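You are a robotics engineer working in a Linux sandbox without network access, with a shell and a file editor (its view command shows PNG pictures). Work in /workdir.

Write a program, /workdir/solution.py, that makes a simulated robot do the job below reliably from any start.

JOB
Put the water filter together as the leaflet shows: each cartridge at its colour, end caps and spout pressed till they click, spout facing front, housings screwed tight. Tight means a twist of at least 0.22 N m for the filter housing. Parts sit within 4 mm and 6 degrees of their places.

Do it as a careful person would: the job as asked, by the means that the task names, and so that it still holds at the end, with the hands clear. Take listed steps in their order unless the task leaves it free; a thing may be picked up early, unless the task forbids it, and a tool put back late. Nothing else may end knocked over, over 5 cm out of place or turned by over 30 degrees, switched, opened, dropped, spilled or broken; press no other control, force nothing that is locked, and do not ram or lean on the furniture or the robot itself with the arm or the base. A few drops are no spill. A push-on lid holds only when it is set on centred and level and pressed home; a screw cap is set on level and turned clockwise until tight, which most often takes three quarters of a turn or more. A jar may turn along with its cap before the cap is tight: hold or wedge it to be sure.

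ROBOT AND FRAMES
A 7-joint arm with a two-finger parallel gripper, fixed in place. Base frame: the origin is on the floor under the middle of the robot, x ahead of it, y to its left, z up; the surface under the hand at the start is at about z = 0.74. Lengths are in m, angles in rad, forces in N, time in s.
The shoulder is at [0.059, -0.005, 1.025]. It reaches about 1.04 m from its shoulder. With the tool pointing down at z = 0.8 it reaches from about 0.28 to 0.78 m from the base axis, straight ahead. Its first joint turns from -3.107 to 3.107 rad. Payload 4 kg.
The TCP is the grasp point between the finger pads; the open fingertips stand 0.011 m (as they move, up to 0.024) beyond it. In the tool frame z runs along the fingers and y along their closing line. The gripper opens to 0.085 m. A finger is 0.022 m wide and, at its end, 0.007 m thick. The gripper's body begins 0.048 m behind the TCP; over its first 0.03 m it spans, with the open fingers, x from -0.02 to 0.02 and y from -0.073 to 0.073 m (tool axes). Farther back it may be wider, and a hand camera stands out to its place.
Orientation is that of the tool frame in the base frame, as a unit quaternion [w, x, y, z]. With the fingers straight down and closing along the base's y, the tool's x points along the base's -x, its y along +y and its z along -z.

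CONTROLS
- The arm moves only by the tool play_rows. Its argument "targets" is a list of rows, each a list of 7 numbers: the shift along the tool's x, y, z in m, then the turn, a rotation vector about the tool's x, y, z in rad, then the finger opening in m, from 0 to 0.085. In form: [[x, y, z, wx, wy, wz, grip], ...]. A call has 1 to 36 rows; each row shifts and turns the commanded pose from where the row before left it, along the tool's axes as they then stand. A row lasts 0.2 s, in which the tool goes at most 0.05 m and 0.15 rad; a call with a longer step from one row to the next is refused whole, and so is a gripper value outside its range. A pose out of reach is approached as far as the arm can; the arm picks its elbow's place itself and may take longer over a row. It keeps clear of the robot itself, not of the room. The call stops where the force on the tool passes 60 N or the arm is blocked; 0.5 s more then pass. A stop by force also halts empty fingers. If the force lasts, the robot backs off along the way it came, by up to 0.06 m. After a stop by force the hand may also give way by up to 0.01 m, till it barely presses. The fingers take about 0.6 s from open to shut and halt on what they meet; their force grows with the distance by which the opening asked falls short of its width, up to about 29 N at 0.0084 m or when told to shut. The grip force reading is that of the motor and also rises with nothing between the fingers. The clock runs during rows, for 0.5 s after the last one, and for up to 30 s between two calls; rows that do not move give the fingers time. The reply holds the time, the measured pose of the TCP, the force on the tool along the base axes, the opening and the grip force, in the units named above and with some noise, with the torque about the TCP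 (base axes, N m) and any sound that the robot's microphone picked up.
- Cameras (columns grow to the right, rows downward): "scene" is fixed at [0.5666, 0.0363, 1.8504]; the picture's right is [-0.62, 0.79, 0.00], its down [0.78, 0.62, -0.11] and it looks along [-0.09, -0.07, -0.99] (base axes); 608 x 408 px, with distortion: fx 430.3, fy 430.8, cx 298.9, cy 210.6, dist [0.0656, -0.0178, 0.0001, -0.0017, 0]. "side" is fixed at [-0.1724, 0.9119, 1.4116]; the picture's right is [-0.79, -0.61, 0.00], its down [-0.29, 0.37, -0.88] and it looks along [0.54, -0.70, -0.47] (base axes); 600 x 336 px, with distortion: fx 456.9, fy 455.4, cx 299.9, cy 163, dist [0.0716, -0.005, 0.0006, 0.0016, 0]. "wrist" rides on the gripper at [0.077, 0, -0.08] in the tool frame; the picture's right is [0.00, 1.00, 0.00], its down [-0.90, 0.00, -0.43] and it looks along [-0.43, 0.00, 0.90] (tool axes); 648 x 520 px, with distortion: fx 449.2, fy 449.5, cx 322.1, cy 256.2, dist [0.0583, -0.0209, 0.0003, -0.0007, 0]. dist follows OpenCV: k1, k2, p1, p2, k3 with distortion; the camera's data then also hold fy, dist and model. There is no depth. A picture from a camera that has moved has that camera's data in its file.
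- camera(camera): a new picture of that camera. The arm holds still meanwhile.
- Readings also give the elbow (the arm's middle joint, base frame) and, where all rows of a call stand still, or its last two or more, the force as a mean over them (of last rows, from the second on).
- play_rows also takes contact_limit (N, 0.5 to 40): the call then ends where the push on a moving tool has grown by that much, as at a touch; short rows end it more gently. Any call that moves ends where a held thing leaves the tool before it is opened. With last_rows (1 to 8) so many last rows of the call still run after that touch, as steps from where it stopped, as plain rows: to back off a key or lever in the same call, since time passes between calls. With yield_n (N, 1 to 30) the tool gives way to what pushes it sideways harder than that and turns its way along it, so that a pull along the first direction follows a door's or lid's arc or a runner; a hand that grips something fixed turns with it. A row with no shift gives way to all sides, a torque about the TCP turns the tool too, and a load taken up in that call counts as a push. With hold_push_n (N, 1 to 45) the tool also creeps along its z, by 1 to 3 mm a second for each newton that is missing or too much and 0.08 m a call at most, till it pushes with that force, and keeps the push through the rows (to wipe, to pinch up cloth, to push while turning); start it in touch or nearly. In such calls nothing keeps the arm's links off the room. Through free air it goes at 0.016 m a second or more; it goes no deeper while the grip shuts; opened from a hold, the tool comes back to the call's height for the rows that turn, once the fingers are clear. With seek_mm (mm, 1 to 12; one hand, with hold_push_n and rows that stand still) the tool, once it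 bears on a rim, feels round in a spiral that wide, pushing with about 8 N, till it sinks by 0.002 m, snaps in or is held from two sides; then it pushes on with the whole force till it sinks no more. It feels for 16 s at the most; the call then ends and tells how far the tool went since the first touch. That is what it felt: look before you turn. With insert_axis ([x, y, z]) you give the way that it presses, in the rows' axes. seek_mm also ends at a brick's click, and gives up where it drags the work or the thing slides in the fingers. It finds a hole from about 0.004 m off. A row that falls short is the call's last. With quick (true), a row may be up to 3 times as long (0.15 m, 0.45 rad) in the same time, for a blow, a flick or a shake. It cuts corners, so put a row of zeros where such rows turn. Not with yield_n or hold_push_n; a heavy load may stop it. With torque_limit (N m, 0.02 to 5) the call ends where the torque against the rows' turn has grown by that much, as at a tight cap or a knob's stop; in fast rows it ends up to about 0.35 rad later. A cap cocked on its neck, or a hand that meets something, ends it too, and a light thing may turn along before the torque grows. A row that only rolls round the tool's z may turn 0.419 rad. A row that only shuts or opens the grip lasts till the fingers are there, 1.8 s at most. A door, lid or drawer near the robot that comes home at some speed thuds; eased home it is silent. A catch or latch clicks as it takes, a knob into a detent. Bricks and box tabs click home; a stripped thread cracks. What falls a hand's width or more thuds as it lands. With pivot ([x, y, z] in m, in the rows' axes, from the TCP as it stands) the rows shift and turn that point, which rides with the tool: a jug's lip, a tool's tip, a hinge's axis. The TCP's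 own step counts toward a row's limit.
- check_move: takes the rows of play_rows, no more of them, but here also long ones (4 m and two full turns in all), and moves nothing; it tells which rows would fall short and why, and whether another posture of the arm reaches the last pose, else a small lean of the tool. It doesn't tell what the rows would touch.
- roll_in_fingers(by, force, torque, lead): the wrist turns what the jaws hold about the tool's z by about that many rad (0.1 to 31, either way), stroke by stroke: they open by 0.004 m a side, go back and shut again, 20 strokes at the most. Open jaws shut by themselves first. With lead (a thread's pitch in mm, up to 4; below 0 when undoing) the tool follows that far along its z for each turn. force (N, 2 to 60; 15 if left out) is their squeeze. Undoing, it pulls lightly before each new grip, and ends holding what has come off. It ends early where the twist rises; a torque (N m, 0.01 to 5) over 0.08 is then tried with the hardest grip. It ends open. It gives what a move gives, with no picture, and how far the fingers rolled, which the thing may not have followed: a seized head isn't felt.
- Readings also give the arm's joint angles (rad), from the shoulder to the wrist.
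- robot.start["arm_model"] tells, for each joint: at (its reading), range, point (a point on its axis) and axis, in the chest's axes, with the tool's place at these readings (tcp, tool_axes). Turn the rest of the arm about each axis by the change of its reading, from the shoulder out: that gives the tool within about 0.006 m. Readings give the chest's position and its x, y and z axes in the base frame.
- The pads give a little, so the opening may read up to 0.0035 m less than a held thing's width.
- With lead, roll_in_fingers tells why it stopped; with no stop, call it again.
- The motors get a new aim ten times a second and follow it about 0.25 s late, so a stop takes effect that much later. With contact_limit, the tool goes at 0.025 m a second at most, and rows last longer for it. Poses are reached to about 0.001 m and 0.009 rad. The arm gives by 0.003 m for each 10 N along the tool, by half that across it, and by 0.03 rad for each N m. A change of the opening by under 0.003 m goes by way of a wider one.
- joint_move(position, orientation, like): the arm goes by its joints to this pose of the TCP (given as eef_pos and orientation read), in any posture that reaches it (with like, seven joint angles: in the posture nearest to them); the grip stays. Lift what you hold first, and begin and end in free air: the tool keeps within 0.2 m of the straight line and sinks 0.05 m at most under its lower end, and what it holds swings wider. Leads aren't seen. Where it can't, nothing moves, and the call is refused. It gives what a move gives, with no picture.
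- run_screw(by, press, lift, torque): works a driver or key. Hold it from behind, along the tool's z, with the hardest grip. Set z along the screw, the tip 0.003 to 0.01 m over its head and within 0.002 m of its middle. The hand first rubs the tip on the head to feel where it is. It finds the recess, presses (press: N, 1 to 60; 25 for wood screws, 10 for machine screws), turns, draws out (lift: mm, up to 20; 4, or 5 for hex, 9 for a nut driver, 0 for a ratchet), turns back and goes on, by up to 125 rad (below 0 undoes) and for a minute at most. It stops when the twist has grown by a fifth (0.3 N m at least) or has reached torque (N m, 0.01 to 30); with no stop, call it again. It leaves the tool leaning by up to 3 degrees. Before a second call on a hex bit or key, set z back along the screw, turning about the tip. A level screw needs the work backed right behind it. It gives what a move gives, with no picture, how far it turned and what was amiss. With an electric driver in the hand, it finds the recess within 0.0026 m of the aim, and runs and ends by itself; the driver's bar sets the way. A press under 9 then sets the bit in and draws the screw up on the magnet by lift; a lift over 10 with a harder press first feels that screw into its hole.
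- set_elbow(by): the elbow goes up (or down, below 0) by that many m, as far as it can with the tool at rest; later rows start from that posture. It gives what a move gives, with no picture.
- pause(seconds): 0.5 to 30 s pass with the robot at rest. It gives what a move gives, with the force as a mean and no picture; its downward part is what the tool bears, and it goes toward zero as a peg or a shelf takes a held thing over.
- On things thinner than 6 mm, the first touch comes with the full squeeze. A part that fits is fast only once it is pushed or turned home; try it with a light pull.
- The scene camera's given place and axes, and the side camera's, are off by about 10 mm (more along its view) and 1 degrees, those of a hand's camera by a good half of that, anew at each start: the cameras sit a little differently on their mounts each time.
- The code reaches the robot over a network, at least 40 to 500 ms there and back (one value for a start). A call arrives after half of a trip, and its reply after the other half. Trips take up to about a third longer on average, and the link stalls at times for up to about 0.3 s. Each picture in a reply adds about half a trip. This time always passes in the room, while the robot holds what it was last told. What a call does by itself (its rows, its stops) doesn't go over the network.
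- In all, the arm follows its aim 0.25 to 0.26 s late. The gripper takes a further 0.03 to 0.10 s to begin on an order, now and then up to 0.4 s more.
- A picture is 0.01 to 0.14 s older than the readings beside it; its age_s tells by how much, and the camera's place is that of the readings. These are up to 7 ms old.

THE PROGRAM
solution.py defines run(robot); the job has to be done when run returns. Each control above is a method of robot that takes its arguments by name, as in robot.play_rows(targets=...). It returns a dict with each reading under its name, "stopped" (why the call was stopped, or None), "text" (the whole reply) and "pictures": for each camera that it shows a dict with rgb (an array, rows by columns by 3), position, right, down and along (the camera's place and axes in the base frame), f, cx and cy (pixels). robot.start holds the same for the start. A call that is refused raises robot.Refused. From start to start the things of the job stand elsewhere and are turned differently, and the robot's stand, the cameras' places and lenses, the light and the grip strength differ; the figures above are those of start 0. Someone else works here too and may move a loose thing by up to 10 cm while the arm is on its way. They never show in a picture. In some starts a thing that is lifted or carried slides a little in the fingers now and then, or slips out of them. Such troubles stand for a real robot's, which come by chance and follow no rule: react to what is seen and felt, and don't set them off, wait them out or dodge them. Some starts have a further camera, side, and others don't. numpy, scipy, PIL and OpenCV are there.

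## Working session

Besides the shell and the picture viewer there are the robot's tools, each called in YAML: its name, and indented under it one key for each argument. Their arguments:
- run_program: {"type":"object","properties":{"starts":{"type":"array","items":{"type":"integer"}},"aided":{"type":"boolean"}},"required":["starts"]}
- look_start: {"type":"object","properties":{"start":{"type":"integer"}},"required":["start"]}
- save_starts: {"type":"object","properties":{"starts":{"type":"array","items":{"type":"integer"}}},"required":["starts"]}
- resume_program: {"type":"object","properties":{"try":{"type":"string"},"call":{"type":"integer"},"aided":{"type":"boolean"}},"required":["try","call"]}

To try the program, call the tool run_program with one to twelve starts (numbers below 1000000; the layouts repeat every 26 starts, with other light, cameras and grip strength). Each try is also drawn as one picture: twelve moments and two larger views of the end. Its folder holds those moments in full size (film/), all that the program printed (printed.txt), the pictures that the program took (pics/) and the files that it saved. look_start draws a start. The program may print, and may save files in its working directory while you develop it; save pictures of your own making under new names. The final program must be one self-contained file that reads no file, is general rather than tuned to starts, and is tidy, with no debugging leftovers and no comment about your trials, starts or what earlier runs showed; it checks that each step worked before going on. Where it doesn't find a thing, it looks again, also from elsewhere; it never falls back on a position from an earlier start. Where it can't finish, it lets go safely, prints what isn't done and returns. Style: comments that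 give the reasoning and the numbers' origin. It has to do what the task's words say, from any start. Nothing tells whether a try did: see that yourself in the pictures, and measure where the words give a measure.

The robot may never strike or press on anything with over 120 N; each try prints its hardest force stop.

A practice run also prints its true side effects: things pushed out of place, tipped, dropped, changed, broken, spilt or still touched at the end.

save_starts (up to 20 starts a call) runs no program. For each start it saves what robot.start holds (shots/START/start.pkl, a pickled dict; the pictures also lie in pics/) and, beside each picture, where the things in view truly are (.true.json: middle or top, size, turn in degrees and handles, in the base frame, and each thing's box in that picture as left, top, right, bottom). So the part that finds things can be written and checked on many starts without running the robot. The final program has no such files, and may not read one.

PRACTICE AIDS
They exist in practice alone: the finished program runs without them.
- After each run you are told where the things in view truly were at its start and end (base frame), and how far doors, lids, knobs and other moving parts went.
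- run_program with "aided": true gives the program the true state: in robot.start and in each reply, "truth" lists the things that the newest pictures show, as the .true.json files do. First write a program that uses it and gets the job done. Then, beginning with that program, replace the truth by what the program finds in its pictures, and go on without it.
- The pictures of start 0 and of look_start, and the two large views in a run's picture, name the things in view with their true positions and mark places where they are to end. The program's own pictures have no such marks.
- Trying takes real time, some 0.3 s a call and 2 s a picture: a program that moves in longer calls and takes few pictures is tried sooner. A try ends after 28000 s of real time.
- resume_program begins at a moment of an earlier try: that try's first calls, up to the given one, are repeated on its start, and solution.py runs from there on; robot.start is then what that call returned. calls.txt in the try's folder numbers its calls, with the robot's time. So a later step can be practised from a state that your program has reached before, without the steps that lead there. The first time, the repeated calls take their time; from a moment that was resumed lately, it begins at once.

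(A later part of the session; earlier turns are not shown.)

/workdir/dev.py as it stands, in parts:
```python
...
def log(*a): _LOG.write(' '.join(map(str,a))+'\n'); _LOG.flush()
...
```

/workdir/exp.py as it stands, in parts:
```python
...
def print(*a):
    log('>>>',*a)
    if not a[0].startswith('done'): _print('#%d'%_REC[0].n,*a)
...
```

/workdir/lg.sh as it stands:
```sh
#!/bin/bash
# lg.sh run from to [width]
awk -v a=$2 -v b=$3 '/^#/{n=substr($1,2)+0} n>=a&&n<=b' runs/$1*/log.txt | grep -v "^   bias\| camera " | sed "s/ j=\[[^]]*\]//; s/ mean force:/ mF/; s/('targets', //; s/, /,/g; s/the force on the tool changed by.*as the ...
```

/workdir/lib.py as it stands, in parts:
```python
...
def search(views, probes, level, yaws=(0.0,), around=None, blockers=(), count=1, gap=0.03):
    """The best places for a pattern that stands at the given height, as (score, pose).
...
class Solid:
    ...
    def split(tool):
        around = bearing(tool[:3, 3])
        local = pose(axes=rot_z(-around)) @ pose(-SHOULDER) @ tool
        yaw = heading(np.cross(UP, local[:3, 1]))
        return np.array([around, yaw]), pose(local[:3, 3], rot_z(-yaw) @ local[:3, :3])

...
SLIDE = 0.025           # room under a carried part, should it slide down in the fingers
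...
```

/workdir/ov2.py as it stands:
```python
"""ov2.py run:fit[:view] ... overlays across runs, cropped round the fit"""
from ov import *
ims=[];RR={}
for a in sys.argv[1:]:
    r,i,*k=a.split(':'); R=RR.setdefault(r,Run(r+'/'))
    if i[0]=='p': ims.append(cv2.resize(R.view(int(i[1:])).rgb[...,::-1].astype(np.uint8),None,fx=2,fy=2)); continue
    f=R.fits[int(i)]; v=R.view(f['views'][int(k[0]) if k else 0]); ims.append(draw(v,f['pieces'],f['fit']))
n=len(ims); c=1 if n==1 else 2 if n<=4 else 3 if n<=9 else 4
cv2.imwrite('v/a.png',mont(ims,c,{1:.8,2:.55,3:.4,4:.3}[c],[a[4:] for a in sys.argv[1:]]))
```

run_program:
  starts: [4,5,6,8,10,11,13,14,15,16,17,19]
  aided: true

```text
start 4: the program ran to its end; ended at 620 s after 327 calls; force stops 0; side effects: none; picture: runs/019_start4/film.png
truly, at the start (base frame, m): water filter base middle [0.599, 0.015, 0.763], turned -137.0 degrees; housing gasket middle [0.403, 0.445, 0.758], turned -71.0 degrees; sediment cartridge middle [0.699, 0.292, 0.786], turned -109.0 degrees; housing gasket middle [0.43, 0.365, 0.758], turned -71.0 degrees; carbon cartridge middle [0.771, 0.43, 0.786], turned -122.0 degrees; housing gasket middle [0.457, 0.284, 0.758], turned -71.0 degrees; mineral cartridge middle [0.691, 0.225, 0.786], turned -81.0 degrees; cartridge end cap middle [0.677, 0.451, 0.747], turned -128.0 degrees; filter housing middle [0.474, -0.244, 0.795], turned -93.0 degrees; cartridge end cap middle [0.552, 0.318, 0.747], turned -93.0 degrees; filter housing middle [0.504, -0.364, 0.795], turned -73.0 degrees; cartridge end cap middle [0.63, 0.214, 0.747], turned -106.0 degrees; filter housing middle [0.655, -0.298, 0.795], turned -66.0 degrees; filter spout middle [0.62, -0.391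, 0.831], turned -97.0 degrees; gasket rest middle [0.43, 0.365, 0.748], turned -71.0 degrees
truly, at the end (base frame, m): water filter base middle [0.599, 0.015, 0.763], turned -137.0 degrees; housing gasket middle [0.543, -0.038, 0.77], turned -103.0 degrees; sediment cartridge middle [0.673, 0.083, 0.814], turned -156.0 degrees; housing gasket middle [0.607, 0.023, 0.77], turned -88.0 degrees; carbon cartridge middle [0.608, 0.022, 0.814], turned 177.0 degrees; housing gasket middle [0.672, 0.082, 0.77], turned -73.0 degrees; mineral cartridge middle [0.543, -0.037, 0.814], turned -99.0 degrees; cartridge end cap middle [0.741, 0.479, 0.747], turned -128.0 degrees; filter housing middle [0.474, -0.244, 0.795], turned -93.0 degrees; cartridge end cap middle [0.673, 0.083, 0.86], turned -109.0 degrees; filter housing middle [0.504, -0.364, 0.795], turned -73.0 degrees; cartridge end cap middle [0.608, 0.022, 0.86], turned -121.0 degrees; filter housing middle [0.655, -0.298, 0.795], turned -66.0 degrees; filter spout middle [0.62, -0.391, 0.831], turned -97.0 degrees; gasket rest middle [0.43, 0.365, 0.748], turned -71.0 degrees; water filter leaflet middle [0.9, 0.111, 0.873], turned -94.0 degrees
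#254 end cap at the green label: the hand can't set the end cap down as it holds it
#275 end cap at the green label: the end cap is not where it was
#316 end cap at the green label: the end cap did not go in
#327 NOT done: end cap at the green label, housing at the white label, housing at the black label, housing at the green label, spout

start 5: the program ran to its end; ended at 1042 s after 421 calls; force stops 0; side effects: none; picture: runs/019_start5/film.png
truly, at the start (base frame, m): water filter base middle [0.479, -0.006, 0.763], turned 150.0 degrees; housing gasket middle [0.451, 0.404, 0.758], turned -102.0 degrees; sediment cartridge middle [0.711, 0.24, 0.786], turned -102.0 degrees; housing gasket middle [0.434, 0.321, 0.758], turned -102.0 degrees; carbon cartridge middle [0.789, 0.421, 0.786], turned -91.0 degrees; housing gasket middle [0.417, 0.238, 0.758], turned -102.0 degrees; mineral cartridge middle [0.551, 0.169, 0.786], turned -71.0 degrees; cartridge end cap middle [0.649, 0.411, 0.747], turned -53.0 degrees; filter housing middle [0.426, -0.199, 0.795], turned -60.0 degrees; cartridge end cap middle [0.653, 0.329, 0.747], turned -29.0 degrees; filter housing middle [0.419, -0.312, 0.795], turned 32.0 degrees; cartridge end cap middle [0.542, 0.266, 0.747], turned -66.0 degrees; filter housing middle [0.698, -0.234, 0.795], turned -83.0 degrees; filter spout middle [0.608, -0.42, 0.831], turned -91.0 degrees; gasket rest middle [0.434, 0.321, 0.748], turned -102.0 degrees
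truly, at the end (base frame, m): water filter base middle [0.479, -0.006, 0.763], turned 150.0 degrees; housing gasket middle [0.413, 0.031, 0.77], turned -86.0 degrees; sediment cartridge middle [0.566, -0.056, 0.814], turned -117.0 degrees; housing gasket middle [0.489, -0.012, 0.77], turned -124.0 degrees; carbon cartridge middle [0.49, -0.013, 0.814], turned -76.0 degrees; housing gasket middle [0.566, -0.056, 0.77], turned -117.0 degrees; mineral cartridge middle [0.412, 0.031, 0.814], turned -86.0 degrees; cartridge end cap middle [0.412, 0.031, 0.86], turned -128.0 degrees; filter housing middle [0.566, -0.056, 0.828], turned -42.0 degrees; cartridge end cap middle [0.49, -0.013, 0.86], turned -60.0 degrees; filter housing middle [0.489, -0.012, 0.828], turned 73.0 degrees; cartridge end cap middle [0.566, -0.056, 0.86], turned -96.0 degrees; filter housing middle [0.413, 0.031, 0.828], turned -79.0 degrees; filter spout middle [0.41, -0.332, 0.748], turned -22.0 degrees; spout block middle [0.623, -0.421, 0.752], turned -91.0 degrees
#364 spout: a move was stopped: stopped in row 18: the held thing left the tool; the commanded pose is now the measured one
#389 spout: the fingers closed to 0 mm on the spout
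#415 spout: the fingers closed to 0 mm on the spout
#421 NOT done: spout

start 6: the program ran to its end; ended at 923 s after 377 calls; force stops 0; side effects: none; picture: runs/019_start6/film.png
truly, at the start (base frame, m): water filter base middle [0.59, -0.017, 0.763], turned 135.0 degrees; housing gasket middle [0.474, 0.395, 0.758], turned -96.0 degrees; sediment cartridge middle [0.679, 0.285, 0.786], turned -70.0 degrees; housing gasket middle [0.465, 0.31, 0.758], turned -96.0 degrees; carbon cartridge middle [0.785, 0.253, 0.786], turned -111.0 degrees; housing gasket middle [0.455, 0.226, 0.758], turned -96.0 degrees; mineral cartridge middle [0.723, 0.192, 0.786], turned -83.0 degrees; cartridge end cap middle [0.712, 0.364, 0.747], turned -107.0 degrees; filter housing middle [0.495, -0.287, 0.795], turned -88.0 degrees; cartridge end cap middle [0.592, 0.262, 0.747], turned -75.0 degrees; filter housing middle [0.467, -0.408, 0.795], turned -88.0 degrees; cartridge end cap middle [0.561, 0.187, 0.747], turned 173.0 degrees; filter housing middle [0.579, -0.336, 0.795], turned -152.0 degrees; filter spout middle [0.598, -0.464, 0.831], turned -73.0 degrees; gasket rest middle [0.465, 0.31, 0.748], turned -96.0 degrees
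truly, at the end (base frame, m): water filter base middle [0.59, -0.016, 0.763], turned 135.0 degrees; housing gasket middle [0.536, 0.038, 0.77], turned -112.0 degrees; sediment cartridge middle [0.661, -0.087, 0.814], turned -115.0 degrees; housing gasket middle [0.599, -0.024, 0.77], turned -66.0 degrees; carbon cartridge middle [0.599, -0.025, 0.814], turned -96.0 degrees; housing gasket middle [0.661, -0.086, 0.77], turned -81.0 degrees; mineral cartridge middle [0.537, 0.038, 0.814], turned -98.0 degrees; cartridge end cap middle [0.537, 0.038, 0.86], turned -137.0 degrees; filter housing middle [0.661, -0.087, 0.828], turned -82.0 degrees; cartridge end cap middle [0.599, -0.025, 0.86], turned -106.0 degrees; filter housing middle [0.599, -0.024, 0.828], turned -38.0 degrees; cartridge end cap middle [0.661, -0.087, 0.86], turned 143.0 degrees; filter housing middle [0.537, 0.038, 0.828], turned -133.0 degrees; filter spout middle [0.51, 0.104, 0.854], turned 135.0 degrees; gasket rest middle [0.465, 0.31, 0.748], turned -96.0 degrees
#377 the filter is assembled

start 8: the program ran to its end; ended at 942 s after 373 calls; force stops 0; side effects: none; picture: runs/019_start8/film.png
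truly, at the start (base frame, m): water filter base middle [0.575, 0.063, 0.763], turned -21.0 degrees; housing gasket middle [0.381, 0.439, 0.758], turned -84.0 degrees; sediment cartridge middle [0.788, 0.275, 0.786], turned -103.0 degrees; housing gasket middle [0.39, 0.355, 0.758], turned -84.0 degrees; carbon cartridge middle [0.751, 0.444, 0.786], turned -115.0 degrees; housing gasket middle [0.4, 0.27, 0.758], turned -84.0 degrees; mineral cartridge middle [0.545, 0.275, 0.786], turned 113.0 degrees; cartridge end cap middle [0.55, 0.382, 0.747], turned -82.0 degrees; filter housing middle [0.417, -0.203, 0.795], turned 81.0 degrees; cartridge end cap middle [0.655, 0.228, 0.747], turned -83.0 degrees; filter housing middle [0.535, -0.268, 0.795], turned -83.0 degrees; cartridge end cap middle [0.556, 0.22, 0.747], turned -84.0 degrees; filter housing middle [0.535, -0.137, 0.795], turned -73.0 degrees; filter spout middle [0.686, -0.415, 0.831], turned -120.0 degrees; water filter leaflet middle [0.918, -0.026, 0.873], turned -95.0 degrees; spout block middle [0.698, -0.423, 0.752], turned -120.0 degrees
truly, at the end (base frame, m): water filter base middle [0.575, 0.064, 0.763], turned -21.0 degrees; housing gasket middle [0.646, 0.037, 0.77], turned -90.0 degrees; sediment cartridge middle [0.482, 0.099, 0.814], turned -154.0 degrees; housing gasket middle [0.564, 0.068, 0.77], turned -59.0 degrees; carbon cartridge middle [0.564, 0.068, 0.814], turned 180.0 degrees; housing gasket middle [0.481, 0.099, 0.77], turned -59.0 degrees; mineral cartridge middle [0.646, 0.037, 0.814], turned 92.0 degrees; cartridge end cap middle [0.564, 0.068, 0.86], turned -117.0 degrees; filter housing middle [0.481, 0.099, 0.828], turned 110.0 degrees; cartridge end cap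 middle [0.646, 0.037, 0.86], turned -89.0 degrees; filter housing middle [0.646, 0.037, 0.828], turned -56.0 degrees; cartridge end cap middle [0.482, 0.099, 0.86], turned -103.0 degrees; filter housing middle [0.564, 0.068, 0.828], turned -61.0 degrees; filter spout middle [0.698, -0.012, 0.854], turned -20.0 degrees; water filter leaflet middle [0.918, -0.026, 0.873], turned -95.0 degrees
#373 the filter is assembled

start 10: the program ran to its end; ended at 911 s after 402 calls; force stops 0; side effects: none; picture: runs/019_start10/film.png
truly, at the start (base frame, m): water filter base middle [0.448, 0.158, 0.763], turned -143.0 degrees; housing gasket middle [0.497, 0.556, 0.758], turned -96.0 degrees; sediment cartridge middle [0.698, 0.315, 0.786], turned -34.0 degrees; housing gasket middle [0.488, 0.472, 0.758], turned -96.0 degrees; carbon cartridge middle [0.722, 0.485, 0.786], turned -78.0 degrees; housing gasket middle [0.478, 0.387, 0.758], turned -96.0 degrees; mineral cartridge middle [0.77, 0.315, 0.786], turned -71.0 degrees; cartridge end cap middle [0.655, 0.459, 0.747], turned -105.0 degrees; filter housing middle [0.403, -0.09, 0.795], turned -86.0 degrees; cartridge end cap middle [0.583, 0.428, 0.747], turned -119.0 degrees; filter housing middle [0.51, -0.115, 0.795], turned -61.0 degrees; cartridge end cap middle [0.617, 0.374, 0.747], turned -67.0 degrees; filter housing middle [0.666, -0.046, 0.795], turned -106.0 degrees; filter spout middle [0.532, -0.319, 0.831], turned -85.0 degrees; gasket rest middle [0.488, 0.472, 0.748], turned -96.0 degrees
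truly, at the end (base frame, m): water filter base middle [0.448, 0.158, 0.763], turned -144.0 degrees; housing gasket middle [0.387, 0.112, 0.77], turned -15.0 degrees; sediment cartridge middle [0.528, 0.218, 0.814], turned -42.0 degrees; housing gasket middle [0.457, 0.165, 0.77], turned -82.0 degrees; carbon cartridge middle [0.457, 0.165, 0.814], turned -40.0 degrees; housing gasket middle [0.528, 0.217, 0.77], turned -90.0 degrees; mineral cartridge middle [0.386, 0.114, 0.814], turned -144.0 degrees; cartridge end cap middle [0.386, 0.114, 0.86], turned -86.0 degrees; filter housing middle [0.528, 0.218, 0.828], turned -57.0 degrees; cartridge end cap middle [0.457, 0.165, 0.86], turned -142.0 degrees; filter housing middle [0.457, 0.165, 0.828], turned -27.0 degrees; cartridge end cap middle [0.528, 0.218, 0.86], turned -121.0 degrees; filter housing middle [0.387, 0.113, 0.828], turned -84.0 degrees; filter spout middle [0.317, 0.096, 0.854], turned -143.0 degrees
#166 cartridge at the green label: a move was stopped: stopped in row 10: the held thing left the tool; the commanded pose is now the measured one
#402 the filter is assembled

start 11: the program ran to its end; ended at 706 s after 375 calls; force stops 0; side effects: none; picture: runs/019_start11/film.png
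truly, at the start (base frame, m): water filter base middle [0.637, 0.029, 0.763], turned -167.0 degrees; housing gasket middle [0.417, 0.405, 0.758], turned -74.0 degrees; sediment cartridge middle [0.716, 0.198, 0.786], turned -82.0 degrees; housing gasket middle [0.44, 0.323, 0.758], turned -74.0 degrees; carbon cartridge middle [0.754, 0.455, 0.786], turned -100.0 degrees; housing gasket middle [0.463, 0.241, 0.758], turned -74.0 degrees; mineral cartridge middle [0.619, 0.194, 0.786], turned -100.0 degrees; cartridge end cap middle [0.685, 0.383, 0.747], turned 171.0 degrees; filter housing middle [0.641, -0.14, 0.795], turned -68.0 degrees; cartridge end cap middle [0.59, 0.375, 0.747], turned -85.0 degrees; filter housing middle [0.453, -0.236, 0.795], turned -90.0 degrees; cartridge end cap middle [0.681, 0.26, 0.747], turned -85.0 degrees; filter housing middle [0.623, -0.239, 0.795], turned -102.0 degrees; filter spout middle [0.658, -0.422, 0.831], turned -128.0 degrees; spout block middle [0.67, -0.431, 0.752], turned -128.0 degrees
truly, at the end (base frame, m): water filter base middle [0.637, 0.029, 0.763], turned -167.0 degrees; housing gasket middle [0.563, 0.011, 0.77], turned -104.0 degrees; sediment cartridge middle [0.735, 0.053, 0.814], turned -98.0 degrees; housing gasket middle [0.649, 0.032, 0.77], turned -91.0 degrees; carbon cartridge middle [0.649, 0.031, 0.814], turned -161.0 degrees; housing gasket middle [0.735, 0.052, 0.77], turned -68.0 degrees; mineral cartridge middle [0.564, 0.011, 0.814], turned -116.0 degrees; cartridge end cap middle [0.667, 0.601, 0.753], turned 90.0 degrees; filter housing middle [0.641, -0.14, 0.795], turned -68.0 degrees; cartridge end cap middle [0.735, 0.053, 0.86], turned -115.0 degrees; filter housing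 middle [0.453, -0.236, 0.795], turned -90.0 degrees; cartridge end cap middle [0.857, 0.326, 0.747], turned -132.0 degrees; filter housing middle [0.623, -0.239, 0.795], turned -102.0 degrees; filter spout middle [0.658, -0.422, 0.831], turned -128.0 degrees; water filter leaflet middle [0.958, -0.052, 0.873], turned -96.0 degrees; gasket rest middle [0.44, 0.323, 0.748], turned -74.0 degrees
#139 cartridge at the white label: a move was stopped: stopped in row 7: the held thing left the tool; the commanded pose is now the measured one
#280 end cap at the black label: a move was stopped: stopped in row 7: the held thing left the tool; the commanded pose is now the measured one
#314 end cap at the black label: a move was stopped: stopped in row 8: the held thing left the tool; the commanded pose is now the measured one
#369 end cap at the black label: the end cap is not where it was
#375 NOT done: end cap at the black label, end cap at the green label, housing at the white label, housing at the black label, housing at the green label, spout

start 13: the program ran to its end; ended at 888 s after 380 calls; force stops 0; side effects: none; picture: runs/019_start13/film.png
truly, at the start (base frame, m): water filter base middle [0.561, 0.047, 0.763], turned -139.0 degrees; housing gasket middle [0.513, 0.457, 0.758], turned -112.0 degrees; sediment cartridge middle [0.685, 0.381, 0.786], turned -95.0 degrees; housing gasket middle [0.481, 0.379, 0.758], turned -112.0 degrees; carbon cartridge middle [0.813, 0.317, 0.786], turned -168.0 degrees; housing gasket middle [0.449, 0.3, 0.758], turned -112.0 degrees; mineral cartridge middle [0.675, 0.264, 0.786], turned -113.0 degrees; cartridge end cap middle [0.621, 0.451, 0.747], turned -117.0 degrees; filter housing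 middle [0.478, -0.18, 0.795], turned -96.0 degrees; cartridge end cap middle [0.622, 0.344, 0.747], turned -101.0 degrees; filter housing middle [0.467, -0.321, 0.795], turned -51.0 degrees; cartridge end cap middle [0.594, 0.236, 0.747], turned -85.0 degrees; filter housing middle [0.599, -0.269, 0.795], turned -92.0 degrees; filter spout middle [0.523, -0.428, 0.831], turned -89.0 degrees; spout block middle [0.537, -0.427, 0.752], turned -89.0 degrees
truly, at the end (base frame, m): water filter base middle [0.561, 0.048, 0.763], turned -139.0 degrees; housing gasket middle [0.504, -0.003, 0.77], turned -115.0 degrees; sediment cartridge middle [0.636, 0.113, 0.814], turned -114.0 degrees; housing gasket middle [0.571, 0.056, 0.77], turned -101.0 degrees; carbon cartridge middle [0.57, 0.056, 0.814], turned 129.0 degrees; housing gasket middle [0.636, 0.113, 0.77], turned -101.0 degrees; mineral cartridge middle [0.504, -0.002, 0.814], turned -147.0 degrees; cartridge end cap middle [0.504, -0.002, 0.86], turned -163.0 degrees; filter housing middle [0.636, 0.114, 0.828], turned -66.0 degrees; cartridge end cap middle [0.57, 0.056, 0.86], turned -120.0 degrees; filter housing middle [0.57, 0.056, 0.828], turned -20.0 degrees; cartridge end cap middle [0.636, 0.113, 0.86], turned -102.0 degrees; filter housing middle [0.504, -0.003, 0.828], turned -75.0 degrees; filter spout middle [0.437, -0.025, 0.854], turned -139.0 degrees
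#380 the filter is assembled

start 14: the program ran to its end; ended at 1103 s after 414 calls; force stops 0; side effects: none; picture: runs/019_start14/film.png
truly, at the start (base frame, m): water filter base middle [0.474, -0.043, 0.763], turned 6.0 degrees; housing gasket middle [0.474, 0.332, 0.758], turned -90.0 degrees; sediment cartridge middle [0.659, 0.285, 0.786], turned -59.0 degrees; housing gasket middle [0.474, 0.247, 0.758], turned -90.0 degrees; carbon cartridge middle [0.757, 0.378, 0.786], turned -71.0 degrees; housing gasket middle [0.475, 0.162, 0.758], turned -90.0 degrees; mineral cartridge middle [0.734, 0.116, 0.786], turned -62.0 degrees; cartridge end cap middle [0.668, 0.406, 0.747], turned -108.0 degrees; filter housing middle [0.494, -0.242, 0.795], turned -81.0 degrees; cartridge end cap middle [0.558, 0.38, 0.747], turned 158.0 degrees; filter housing middle [0.446, -0.334, 0.795], turned -57.0 degrees; cartridge end cap middle [0.652, 0.175, 0.747], turned -48.0 degrees; filter housing middle [0.678, -0.284, 0.795], turned -55.0 degrees; filter spout middle [0.613, -0.42, 0.831], turned -80.0 degrees; gasket rest middle [0.474, 0.247, 0.748], turned -90.0 degrees
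truly, at the end (base frame, m): water filter base middle [0.473, -0.044, 0.763], turned 6.0 degrees; housing gasket middle [0.549, -0.036, 0.77], turned -112.0 degrees; sediment cartridge middle [0.374, -0.054, 0.814], turned -98.0 degrees; housing gasket middle [0.461, -0.045, 0.77], turned -98.0 degrees; carbon cartridge middle [0.462, -0.045, 0.814], turned -64.0 degrees; housing gasket middle [0.374, -0.054, 0.77], turned -39.0 degrees; mineral cartridge middle [0.549, -0.035, 0.814], turned -88.0 degrees; cartridge end cap middle [0.549, -0.035, 0.86], turned -147.0 degrees; filter housing middle [0.374, -0.054, 0.828], turned -72.0 degrees; cartridge end cap middle [0.462, -0.045, 0.86], turned 113.0 degrees; filter housing middle [0.462, -0.045, 0.828], turned -32.0 degrees; cartridge end cap middle [0.374, -0.054, 0.86], turned -74.0 degrees; filter housing middle [0.549, -0.036, 0.828], turned -41.0 degrees; filter spout middle [0.618, -0.056, 0.854], turned 6.0 degrees; water filter leaflet middle [0.897, 0.083, 0.873], turned -92.0 degrees; gasket rest middle [0.474, 0.247, 0.748], turned -90.0 degrees
#213 end cap at the black label: the end cap is not where it was
#414 the filter is assembled

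start 15: the program ran to its end; ended at 1137 s after 603 calls; force stops 0; side effects: none; picture: runs/019_start15/film.png
truly, at the start (base frame, m): water filter base middle [0.549, 0.136, 0.763], turned 87.0 degrees; housing gasket middle [0.409, 0.553, 0.758], turned -63.0 degrees; sediment cartridge middle [0.796, 0.393, 0.786], turned 162.0 degrees; housing gasket middle [0.447, 0.477, 0.758], turned -63.0 degrees; carbon cartridge middle [0.717, 0.513, 0.786], turned -72.0 degrees; housing gasket middle [0.486, 0.402, 0.758], turned -63.0 degrees; mineral cartridge middle [0.679, 0.322, 0.786], turned -60.0 degrees; cartridge end cap middle [0.581, 0.531, 0.747], turned -94.0 degrees; filter housing middle [0.439, -0.116, 0.795], turned -64.0 degrees; cartridge end cap middle [0.603, 0.445, 0.747], turned -60.0 degrees; filter housing middle [0.516, -0.23, 0.795], turned -87.0 degrees; cartridge end cap middle [0.574, 0.387, 0.747], turned -57.0 degrees; filter housing middle [0.619, -0.146, 0.795], turned -83.0 degrees; filter spout middle [0.608, -0.282, 0.831], turned -93.0 degrees; gasket rest middle [0.447, 0.477, 0.748], turned -63.0 degrees
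truly, at the end (base frame, m): water filter base middle [0.549, 0.136, 0.763], turned 87.0 degrees; housing gasket middle [0.553, 0.211, 0.77], turned -81.0 degrees; sediment cartridge middle [0.543, 0.036, 0.814], turned 173.0 degrees; housing gasket middle [0.549, 0.124, 0.77], turned -52.0 degrees; carbon cartridge middle [0.548, 0.124, 0.814], turned -171.0 degrees; housing gasket middle [0.543, 0.036, 0.77], turned -96.0 degrees; mineral cartridge middle [0.553, 0.211, 0.814], turned -48.0 degrees; cartridge end cap middle [0.553, 0.211, 0.86], turned -113.0 degrees; filter housing middle [0.543, 0.036, 0.828], turned -61.0 degrees; cartridge end cap middle [0.548, 0.124, 0.86], turned -95.0 degrees; filter housing middle [0.548, 0.124, 0.828], turned -71.0 degrees; cartridge end cap middle [0.543, 0.036, 0.86], turned -90.0 degrees; filter housing middle [0.553, 0.211, 0.828], turned -51.0 degrees; filter spout middle [0.57, -0.259, 0.763], turned 163.0 degrees; spout block middle [0.623, -0.283, 0.752], turned -93.0 degrees; water filter leaflet middle [0.821, 0.019, 0.873], turned -79.0 degrees
#142 cartridge at the black label: a move was stopped: stopped in row 13: the held thing left the tool; the commanded pose is now the measured one
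#544 spout: the spout did not go in
#573 spout: the fingers closed to 0 mm on the spout
#597 spout: the fingers closed to 0 mm on the spout
#603 NOT done: spout

start 16: the program ran to its end; ended at 945 s after 373 calls; force stops 0; side effects: none; picture: runs/019_start16/film.png
truly, at the start (base frame, m): water filter base middle [0.596, 0.012, 0.763], turned -151.0 degrees; housing gasket middle [0.586, 0.395, 0.758], turned -99.0 degrees; sediment cartridge middle [0.723, 0.295, 0.786], turned -28.0 degrees; housing gasket middle [0.573, 0.311, 0.758], turned -99.0 degrees; carbon cartridge middle [0.868, 0.264, 0.786], turned -93.0 degrees; housing gasket middle [0.561, 0.227, 0.758], turned -99.0 degrees; mineral cartridge middle [0.812, 0.2, 0.786], turned -120.0 degrees; cartridge end cap middle [0.662, 0.345, 0.747], turned 9.0 degrees; filter housing middle [0.61, -0.216, 0.795], turned -165.0 degrees; cartridge end cap middle [0.723, 0.214, 0.747], turned 15.0 degrees; filter housing middle [0.482, -0.353, 0.795], turned -81.0 degrees; cartridge end cap middle [0.662, 0.222, 0.747], turned 167.0 degrees; filter housing middle [0.609, -0.319, 0.795], turned -142.0 degrees; filter spout middle [0.582, -0.462, 0.831], turned -96.0 degrees; spout block middle [0.596, -0.463, 0.752], turned -96.0 degrees
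truly, at the end (base frame, m): water filter base middle [0.596, 0.012, 0.763], turned -151.0 degrees; housing gasket middle [0.529, -0.024, 0.77], turned -114.0 degrees; sediment cartridge middle [0.683, 0.062, 0.814], turned -58.0 degrees; housing gasket middle [0.606, 0.018, 0.77], turned -114.0 degrees; carbon cartridge middle [0.607, 0.018, 0.814], turned -153.0 degrees; housing gasket middle [0.682, 0.062, 0.77], turned -114.0 degrees; mineral cartridge middle [0.53, -0.025, 0.814], turned 180.0 degrees; cartridge end cap middle [0.607, 0.018, 0.86], turned -22.0 degrees; filter housing middle [0.606, 0.018, 0.828], turned -159.0 degrees; cartridge end cap middle [0.53, -0.025, 0.86], turned -1.0 degrees; filter housing middle [0.683, 0.061, 0.828], turned -61.0 degrees; cartridge end cap middle [0.683, 0.062, 0.86], turned 153.0 degrees; filter housing middle [0.529, -0.025, 0.828], turned -122.0 degrees; filter spout middle [0.458, -0.033, 0.854], turned -151.0 degrees; gasket rest middle [0.573, 0.311, 0.748], turned -99.0 degrees
#373 the filter is assembled

start 17: the program ran to its end; ended at 976 s after 381 calls; force stops 0; side effects: none; picture: runs/019_start17/film.png
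truly, at the start (base frame, m): water filter base middle [0.537, -0.005, 0.763], turned 12.0 degrees; housing gasket middle [0.499, 0.408, 0.758], turned -96.0 degrees; sediment cartridge middle [0.734, 0.217, 0.786], turned -70.0 degrees; housing gasket middle [0.49, 0.324, 0.758], turned -96.0 degrees; carbon cartridge middle [0.774, 0.399, 0.786], turned -70.0 degrees; housing gasket middle [0.48, 0.239, 0.758], turned -96.0 degrees; mineral cartridge middle [0.656, 0.168, 0.786], turned -70.0 degrees; cartridge end cap middle [0.628, 0.405, 0.747], turned -55.0 degrees; filter housing middle [0.493, -0.237, 0.795], turned -65.0 degrees; cartridge end cap middle [0.688, 0.321, 0.747], turned -71.0 degrees; filter housing middle [0.51, -0.349, 0.795], turned -74.0 degrees; cartridge end cap middle [0.582, 0.264, 0.747], turned -117.0 degrees; filter housing middle [0.678, -0.22, 0.795], turned -178.0 degrees; filter spout middle [0.783, -0.321, 0.831], turned -84.0 degrees; gasket rest middle [0.49, 0.324, 0.748], turned -96.0 degrees
truly, at the end (base frame, m): water filter base middle [0.537, -0.004, 0.763], turned 11.0 degrees; housing gasket middle [0.612, 0.011, 0.77], turned -100.0 degrees; sediment cartridge middle [0.44, -0.024, 0.814], turned -89.0 degrees; housing gasket middle [0.526, -0.007, 0.77], turned -115.0 degrees; carbon cartridge middle [0.526, -0.007, 0.814], turned -58.0 degrees; housing gasket middle [0.439, -0.025, 0.77], turned -114.0 degrees; mineral cartridge middle [0.612, 0.011, 0.814], turned -89.0 degrees; cartridge end cap middle [0.526, -0.007, 0.86], turned -88.0 degrees; filter housing middle [0.439, -0.024, 0.828], turned -48.0 degrees; cartridge end cap middle [0.612, 0.011, 0.86], turned -105.0 degrees; filter housing middle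 [0.526, -0.007, 0.828], turned -42.0 degrees; cartridge end cap middle [0.44, -0.024, 0.86], turned -152.0 degrees; filter housing middle [0.612, 0.011, 0.828], turned -176.0 degrees; filter spout middle [0.682, -0.003, 0.854], turned 12.0 degrees; water filter leaflet middle [0.879, 0.079, 0.873], turned -89.0 degrees; spout block middle [0.798, -0.32, 0.752], turned -84.0 degrees
#381 the filter is assembled

start 19: the program ran to its end; ended at 374 s after 180 calls; force stops 0; side effects: none; picture: runs/019_start19/film.png
truly, at the start (base frame, m): water filter base middle [0.597, -0.07, 0.763], turned 165.0 degrees; housing gasket middle [0.531, 0.393, 0.758], turned -80.0 degrees; sediment cartridge middle [0.751, 0.261, 0.786], turned -67.0 degrees; housing gasket middle [0.545, 0.309, 0.758], turned -80.0 degrees; carbon cartridge middle [0.804, 0.392, 0.786], turned -87.0 degrees; housing gasket middle [0.559, 0.225, 0.758], turned -80.0 degrees; mineral cartridge middle [0.753, 0.16, 0.786], turned -125.0 degrees; cartridge end cap middle [0.706, 0.376, 0.747], turned -114.0 degrees; filter housing middle [0.477, -0.221, 0.795], turned -76.0 degrees; cartridge end cap middle [0.644, 0.325, 0.747], turned -103.0 degrees; filter housing middle [0.569, -0.32, 0.795], turned -119.0 degrees; cartridge end cap middle [0.658, 0.16, 0.747], turned -56.0 degrees; filter housing middle [0.636, -0.224, 0.795], turned -68.0 degrees; filter spout middle [0.65, -0.431, 0.831], turned -111.0 degrees; gasket rest middle [0.545, 0.309, 0.748], turned -80.0 degrees
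truly, at the end (base frame, m): water filter base middle [0.597, -0.07, 0.763], turned 165.0 degrees; housing gasket middle [0.523, -0.05, 0.78], turned -109.0 degrees; sediment cartridge middle [0.751, 0.261, 0.786], turned -67.0 degrees; housing gasket middle [0.609, -0.073, 0.77], turned -80.0 degrees; carbon cartridge middle [0.804, 0.392, 0.786], turned -87.0 degrees; housing gasket middle [0.694, -0.096, 0.77], turned -80.0 degrees; mineral cartridge middle [0.753, 0.16, 0.786], turned -125.0 degrees; cartridge end cap middle [0.706, 0.376, 0.747], turned -114.0 degrees; filter housing middle [0.477, -0.221, 0.795], turned -76.0 degrees; cartridge end cap middle [0.644, 0.325, 0.747], turned -103.0 degrees; filter housing middle [0.569, -0.32, 0.795], turned -119.0 degrees; cartridge end cap middle [0.658, 0.16, 0.747], turned -56.0 degrees; filter housing middle [0.636, -0.224, 0.795], turned -68.0 degrees; filter spout middle [0.65, -0.431, 0.831], turned -111.0 degrees
#112 gasket at the green label: the gasket does not sit in its place
#143 gasket at the green label: no gasket was found
#174 gasket at the green label: no gasket was found
#180 NOT done: gasket at the green label, cartridge at the white label, cartridge at the black label, cartridge at the green label, end cap at the white label, end cap at the black label, end cap at the green label, housing at the white label, housing at the black label, housing at the green label, spout
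```

```bash
cd /workdir
python3 - <<'E'
import sys,glob,re
for d in sorted(glob.glob('runs/01[89]_*'),key=lambda d:(d[:8],int(d.split('start')[1]))):
    n=0;out=[];grp=[];prev=None
    L=open(d+'/log.txt').read().split('\n')
    for i,l in enumerate(L):
        if l.startswith('#'):
            if grp:
                b=max(grp,key=lambda g:g[0]); q,dd,r,col,k,fi=b
                if (max(map(abs,dd))>1.5 or max(map(abs,r))>2.5 or q<.5 or k) and col!='grey': out.append('%d f%s %s q%.2f k%d d%s r%s'%(n,fi,col,q,k,[round(x) for x in dd],[round(x) for x in r[:2]]))
                grp=[]
            n=int(l.split()[0][1:])
            if 'left the tool' in l:
                m=re.search(r'#(\d+) (\S+)\s+(\S+) (\d+) p=(\[.*?\]).*row (\d+)',l)
                out.append('DROP %s t=%s %s row %s/%s z=%s %s'%(m[1],m[2],m[3],m[6],m[4],m[5].split(',')[2],'thud' if 'thud' in l else ''))
        m=re.search(r'fit (\d+) fit_held<check_hold (\w+) q=(\S+).* d=(\[.*?\]) r=(\[.*?\])',l)
        if m: grp.append((float(m[3])-.1*bool(grp),eval(m[4]),eval(m[5]),m[2],len(grp),m[1]))
    if out: print(d[5:],'; '.join(o.replace(', ',',') for o in out[:9]))
E
```

```text
018_start1 DROP 131 t=225.4 move<travel<line_up row 14/21 z= 952.0] thud
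018_start2 71 f27 red q0.89 k0 d[0,0,-2] r[0,0]; DROP 91 t=146.2 move<travel<line_up row 5/5 z= 880.4] ; 178 f76 black q0.92 k0 d[0,0,2] r[0,0]
018_start5 68 f25 red q1.00 k0 d[0,0,-4] r[0,1]; DROP 188 t=316.6 move<travel<line_up row 7/7 z= 906.0] 
018_start15 91 f34 red q0.96 k0 d[1,0,-5] r[2,1]; 147 f53 white q0.88 k0 d[-2,0,5] r[0,0]; 175 f70 black q0.89 k1 d[-13,0,14] r[0,-1]; 180 f76 black q0.90 k1 d[-13,0,14] r[0,-1]; 185 f81 black q0.88 k1 d[-13,0,15] r[0,-1]; 190 f86 black q0.89 k1 d[-13,0,15] r[0,-1]; 195 f91 black q0.88 k1 d[-12,0,15] r[0,0]; 200 f96 black q0.88 k1 d[-12,0,15] r[0,0]; 205 f101 black q0.89 k1 d[-12,0,15] r[0,0]
019_start4 239 f91 yellow q0.56 k0 d[-4,0,1] r[0,-12]; 244 f95 yellow q0.58 k0 d[5,0,-2] r[0,13]; 249 f99 yellow q0.54 k0 d[-5,0,2] r[0,-13]; 254 f103 yellow q0.58 k0 d[6,0,-4] r[0,12]; 306 f119 yellow q0.65 k0 d[5,0,-6] r[0,-3]; 312 f123 yellow q0.54 k0 d[2,0,-2] r[0,1]; 316 f127 yellow q0.49 k0 d[1,0,-5] r[0,-8]
019_start5 119 f53 white q0.75 k1 d[0,0,-2] r[0,0]; DROP 364 t=932.7 move<travel<line_up row 18/36 z= 1094.8] thud
019_start10 141 f69 black q0.79 k2 d[-3,0,6] r[0,0]; DROP 166 t=260.9 move<travel<line_up row 10/19 z= 983.2] thud
019_start11 DROP 139 t=260.6 move<travel<line_up row 7/7 z= 951.6] ; DROP 280 t=518.8 move<travel<line_up row 7/11 z= 936.3] ; DROP 314 t=584.3 move<travel<line_up row 8/8 z= 936.9] 
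019_start13 236 f111 yellow q0.72 k0 d[1,0,-2] r[0,0]
019_start15 DROP 142 t=234.5 move<travel<line_up row 13/20 z= 954.2] thud
```

```bash
cd /workdir; grep "fit_held<grasp yellow" runs/019_start4/log.txt | sed 's/, /,/g' | cut -c1-140; python3 zoom.py 019_start4:90 019_start4:91 019_start4:95 019_start4:119; python3 - <<'E'
import cv2
a=cv2.imread('/workdir/v/a.png'); cv2.imwrite('/workdir/v/a.png',cv2.resize(a,None,fx=.6,fy=.6,interpolation=cv2.INTER_AREA))
E
./lg.sh 019_start19 88 112 170 | grep "fit_held\|feel\|fit_standing\|set_fing" | cut -c1-175
```

```text
   fit 74 fit_held<grasp yellow q=0.80 seen=0.69 at=[553.0,317.7,739.6] d=[0.2,0.0,-0.2] r=[-0.0,0.13,-0.0] 
   fit 82 fit_held<grasp yellow q=0.73 seen=0.70 at=[629.7,213.3,739.6] d=[-0.1,0.0,-0.2] r=[0.0,0.01,-0.0] 
   fit 90 fit_held<grasp yellow q=0.79 seen=0.64 at=[677.6,450.4,743.1] d=[1.4,-0.2,-3.4] r=[0.0,-11.04,-0.0] 
   fit 118 fit_held<grasp yellow q=0.62 seen=0.63 at=[742.2,481.6,747.5] d=[5.3,-0.3,-6.5] r=[0.0,-3.65,-0.0] 
   fit 34 fit_standing<refit red q=0.95 seen=1.00 at=[530.0,392.9,755.9] d=[0.6,0.0,0.0] r=[0.0,0.0,0.0] 
   fit 35 fit_standing<refit yellow q=0.00 seen=0.00 at=[642.2,326.2,739.9] d=[0.0,0.0,0.0] r=[0.0,0.0,0.0] 
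   fit 36 fit_standing<refit yellow q=0.00 seen=0.00 at=[704.2,377.0,739.9] d=[0.0,0.0,0.0] r=[0.0,0.0,0.0] 
#89 179.6  feel<pick<bring [7),('contact_limit',4)] p=[531.1,392.9,770.6] F=[0.4,0.5,-0.7] M=[0.0,0.0,0.01] w=78.5/0  OFF [0.3,0.4,0.1]
#90 180.8  hold_still<set_fingers<grasp 1 p=[531.0,392.8,770.4] F=[0.3,-0.2,0.5] M=[-0.03,-0.01,0.01] w=62.8/0 mF [-0.05,0.19,-0.18] OFF [0.2,0.3,-0.1]
#91 182.6  hold_still<set_fingers<grasp 1 p=[531.0,392.8,770.4] F=[-0.7,0.2,0.0] M=[0.0,0.02,-0.01] w=58.1/21 mF [-0.21,0.05,-0.07] OFF [0.2,0.3,-0.1]
   fit 37 fit_held<grasp red q=0.98 seen=0.77 at=[529.8,393.4,756.5] d=[0.1,-0.1,-0.6] r=[1.47,0.35,0.0] 
   fit 38 fit_held<check_hold red q=0.99 seen=0.76 at=[520.8,-51.2,826.8] d=[0.1,0.0,-0.2] r=[0.09,0.24,-0.0] 
#100 201.4  feel<lower<fit_gasket [13),('contact_limit',3)] p=[523.3,-50.5,804.4] F=[0.6,0.9,-0.6] M=[0.0,0.02,0.02] w=58.1/22  OFF [-0.7,-0.3,0.8]
#101 203.5  feel<lower<fit_gasket [7),('contact_limit',3)] p=[523.6,-50.5,792.6] F=[-0.2,0.6,0.5] M=[-0.01,-0.01,0.0] w=58.1/21 stopped in row 6: TOUCH OFF [-0.4,-0.3,0.0]
#102 205.3  hold_still<set_fingers<let_go 1 p=[523.5,-50.5,792.6] F=[0.4,0.5,-0.1] M=[-0.02,0.01,0.0] w=67.7/0 mF [-0.07,-0.23,0.07] OFF [-0.5,-0.3,0.0]
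   fit 40 fit_standing<confirm red q=0.19 seen=1.00 at=[522.8,-50.1,777.6] d=[0.2,-0.2,9.8] r=[0.0,0.0,0.0] 
   fit 41 fit_standing<confirm red q=0.49 seen=1.00 at=[521.2,-49.8,779.9] d=[-1.4,0.1,12.0] r=[0.0,0.0,0.0] 
```

View /workdir/v/a.png

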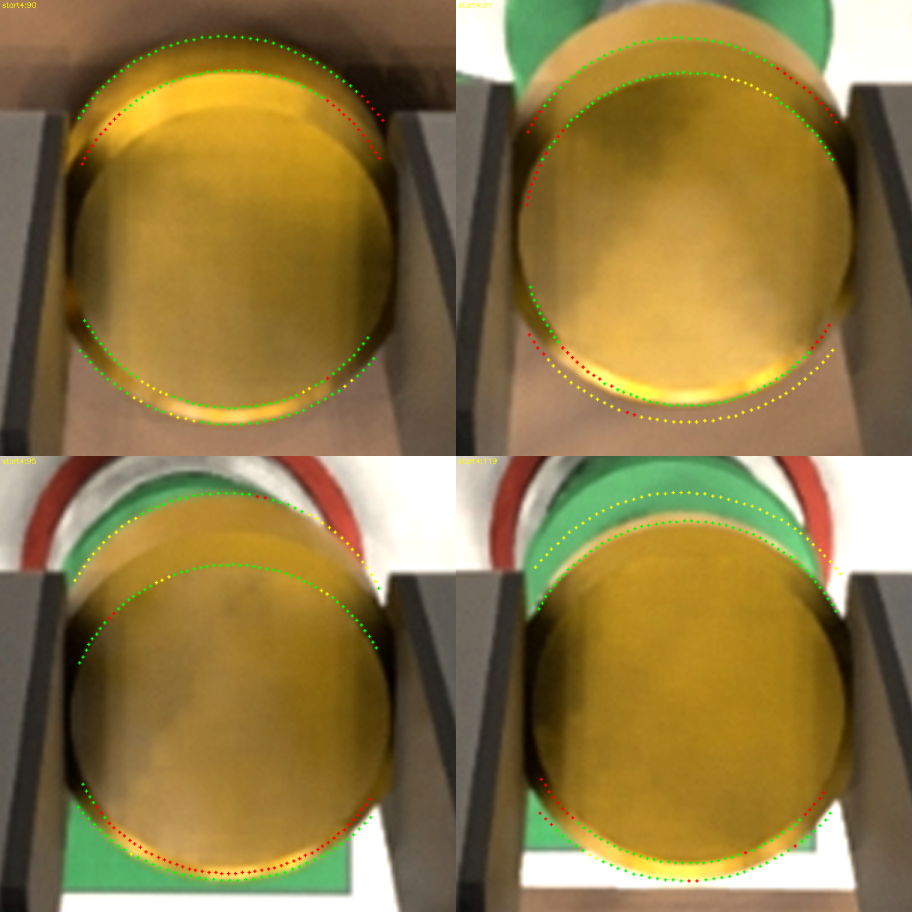

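```bash
cd /workdir
grep "camera" runs/019_start19/log.txt | awk '{n=substr($1,2)+0} n>=95&&n<=112{printf "%s ",$1}'; echo; grep "fit_base<check" runs/019_start19/log.txt | sed 's/, /,/g' | cut -c1-130 | head -3;  n=$(grep -n 'fit_held<grasp grey' runs/019_start15/log.txt | head -1 | cut -d: -f1); tail -n +$n runs/019_start15/log.txt | grep "grey\|feel.*TOUCH\|feel.*stopped\|camera" | head -16 | sed "s/ j=\[[^]]*\]//; s/ F=.*w=/ w=/; s/\[('targets'[^]]*\]//; s/the force on the tool changed by.*as the tool got/TOUCH/; s/, /,/g" | cut -c1-130
```

```text
#99 #105 #109 #112 
   fit 14 fit_base<check_base grey q=0.94 seen=0.33 at=[607.5,-72.6,767.9] d=[-0.2,0.0,0.0] r=[0.0,0.0,-0.03] 
   fit 29 fit_base<check_base grey q=1.00 seen=0.52 at=[607.8,-72.6,767.9] d=[0.1,0.0,0.0] r=[0.0,0.0,-0.02] 
   fit 39 fit_base<check_base grey q=1.00 seen=0.55 at=[607.9,-72.6,767.9] d=[0.2,0.1,0.0] r=[0.0,0.0,-0.02] 
   fit 170 fit_held<grasp grey q=0.70 seen=1.00 at=[628.8,-281.4,728.1] d=[-10.5,0.1,34.7] r=[-0.0,5.68,-0.0] 
#398 camera look<look<line_up
   fit 171 fit_held<check_hold grey q=0.68 seen=1.00 at=[566.7,267.7,801.8] d=[-13.3,-0.3,34.4] r=[-0.0,-5.59,0.0] 
   fit 172 fit_base<check_base grey q=1.00 seen=0.29 at=[548.3,123.9,767.6] d=[-0.2,-0.4,0.0] r=[0.0,0.0,-0.18] 
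#399 913.8  feel<lower<fit_spout  p=[562.7,269.2,953.4] w=8.8/28 stopped in row 11: TOUCH
#402 camera look<look<lower
   fit 173 fit_held<check_hold grey q=0.67 seen=1.00 at=[564.8,267.3,774.4] d=[-14.6,-0.5,39.2] r=[0.0,-11.64,-0.0] 
#403 917.3  feel<lower<fit_spout  p=[563.2,269.9,953.3] w=8.8/29 stopped in row 3: TOUCH
#406 camera look<look<lower
   fit 174 fit_held<check_hold grey q=0.67 seen=1.00 at=[564.7,267.3,777.5] d=[-14.0,-0.6,37.2] r=[0.0,-10.4,0.0] 
#407 921.0  feel<lower<fit_spout  p=[563.7,269.4,953.4] w=8.8/28 stopped in row 4: TOUCH
#410 camera look<look<lower
   fit 175 fit_held<check_hold grey q=0.73 seen=1.00 at=[564.8,267.0,777.2] d=[-14.0,-0.6,37.2] r=[-0.0,-10.8,-0.0] 
#412 925.3  feel<lower<fit_spout  p=[563.5,268.8,953.2] w=8.8/29 stopped in row 2: TOUCH
#415 camera look<look<lower
   fit 176 fit_held<check_hold grey q=0.53 seen=1.00 at=[564.5,267.5,773.2] d=[-13.6,-0.8,41.4] r=[0.0,-6.23,0.0] 
```

```bash
cd /workdir; grep "camera" runs/019_start15/log.txt | awk '{n=substr($1,2)+0} n>=380&&n<=399{printf "%s ",$1}'; python3 ov2.py 019_start19:38 019_start19:p105 019_start19:p109 019_start15:p392 019_start15:p398 019_start15:p402 2>&1 | tail -1;  ./lg.sh 019_start15 384 393 150 | grep "^#\|block" | cut -c1-130
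```

```text
#382 #386 #391 #398 KeyError: 392
#384 887.7  move<travel<pick 2 p=[622.1,-282.0,944.7] F=[0.2,0.0,0.3] M=[-0.02,-0.01,0.01] w=27.5/0  OFF [-0.7,0.5,-0.9]
#385 888.5  hold_still<look<look 1 p=[622.1,-282.0,945.0] F=[0.0,0.1,-1.1] M=[0.0,-0.02,0.01] w=27.5/0 mF [-0.37,-0.01,0.09] OFF [
   fit 169 fit_block<refit any q=0.96 seen=1.00 at=[638.4,-282.7,739.6] d=[0.1,-0.0,0.0] r=[0.0,0.0,-0.01] 
#387 891.5  feel<pick<bring [12),('contact_limit',4)] p=[622.2,-281.8,909.7] F=[-0.2,0.5,0.2] M=[0.01,0.04,0.02] w=27.5/0  OFF [-1
#388 892.5  hold_still<set_fingers<grasp 1 p=[622.2,-281.8,909.7] F=[-0.7,0.0,1.2] M=[0.0,0.0,-0.02] w=12.9/0 mF [-0.28,0.22,0.11]
#389 893.7  hold_still<set_fingers<grasp 1 p=[622.2,-281.8,909.7] F=[0.0,-0.2,-0.1] M=[0.01,-0.01,0.01] w=8.8/29 mF [0.05,-0.08,-0
#390 894.4  hold_still<look<look 1 p=[622.2,-281.8,909.7] F=[0.2,-0.1,-0.3] M=[0.04,-0.02,-0.01] w=8.8/29 mF [0.11,-0.18,0.19] OFF
#392 896.1  move<pick<bring 5 p=[622.6,-282.4,930.6] F=[-0.4,0.3,-0.6] M=[-0.02,-0.01,0.02] w=8.8/29  OFF [-1.1,-0.1,-0.2]
#393 899.3  move<travel<line_up 8 p=[622.0,-281.9,1079.1] F=[0.2,0.2,0.2] M=[-0.01,0.0,0.01] w=8.8/29  OFF [-1.0,0.1,-1.7]
```

```bash
cd /workdir; python3 ov2.py 019_start19:38 019_start19:p105 019_start19:p109 019_start15:p391 019_start15:p398 019_start15:p402
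```

```text
(no output)
```

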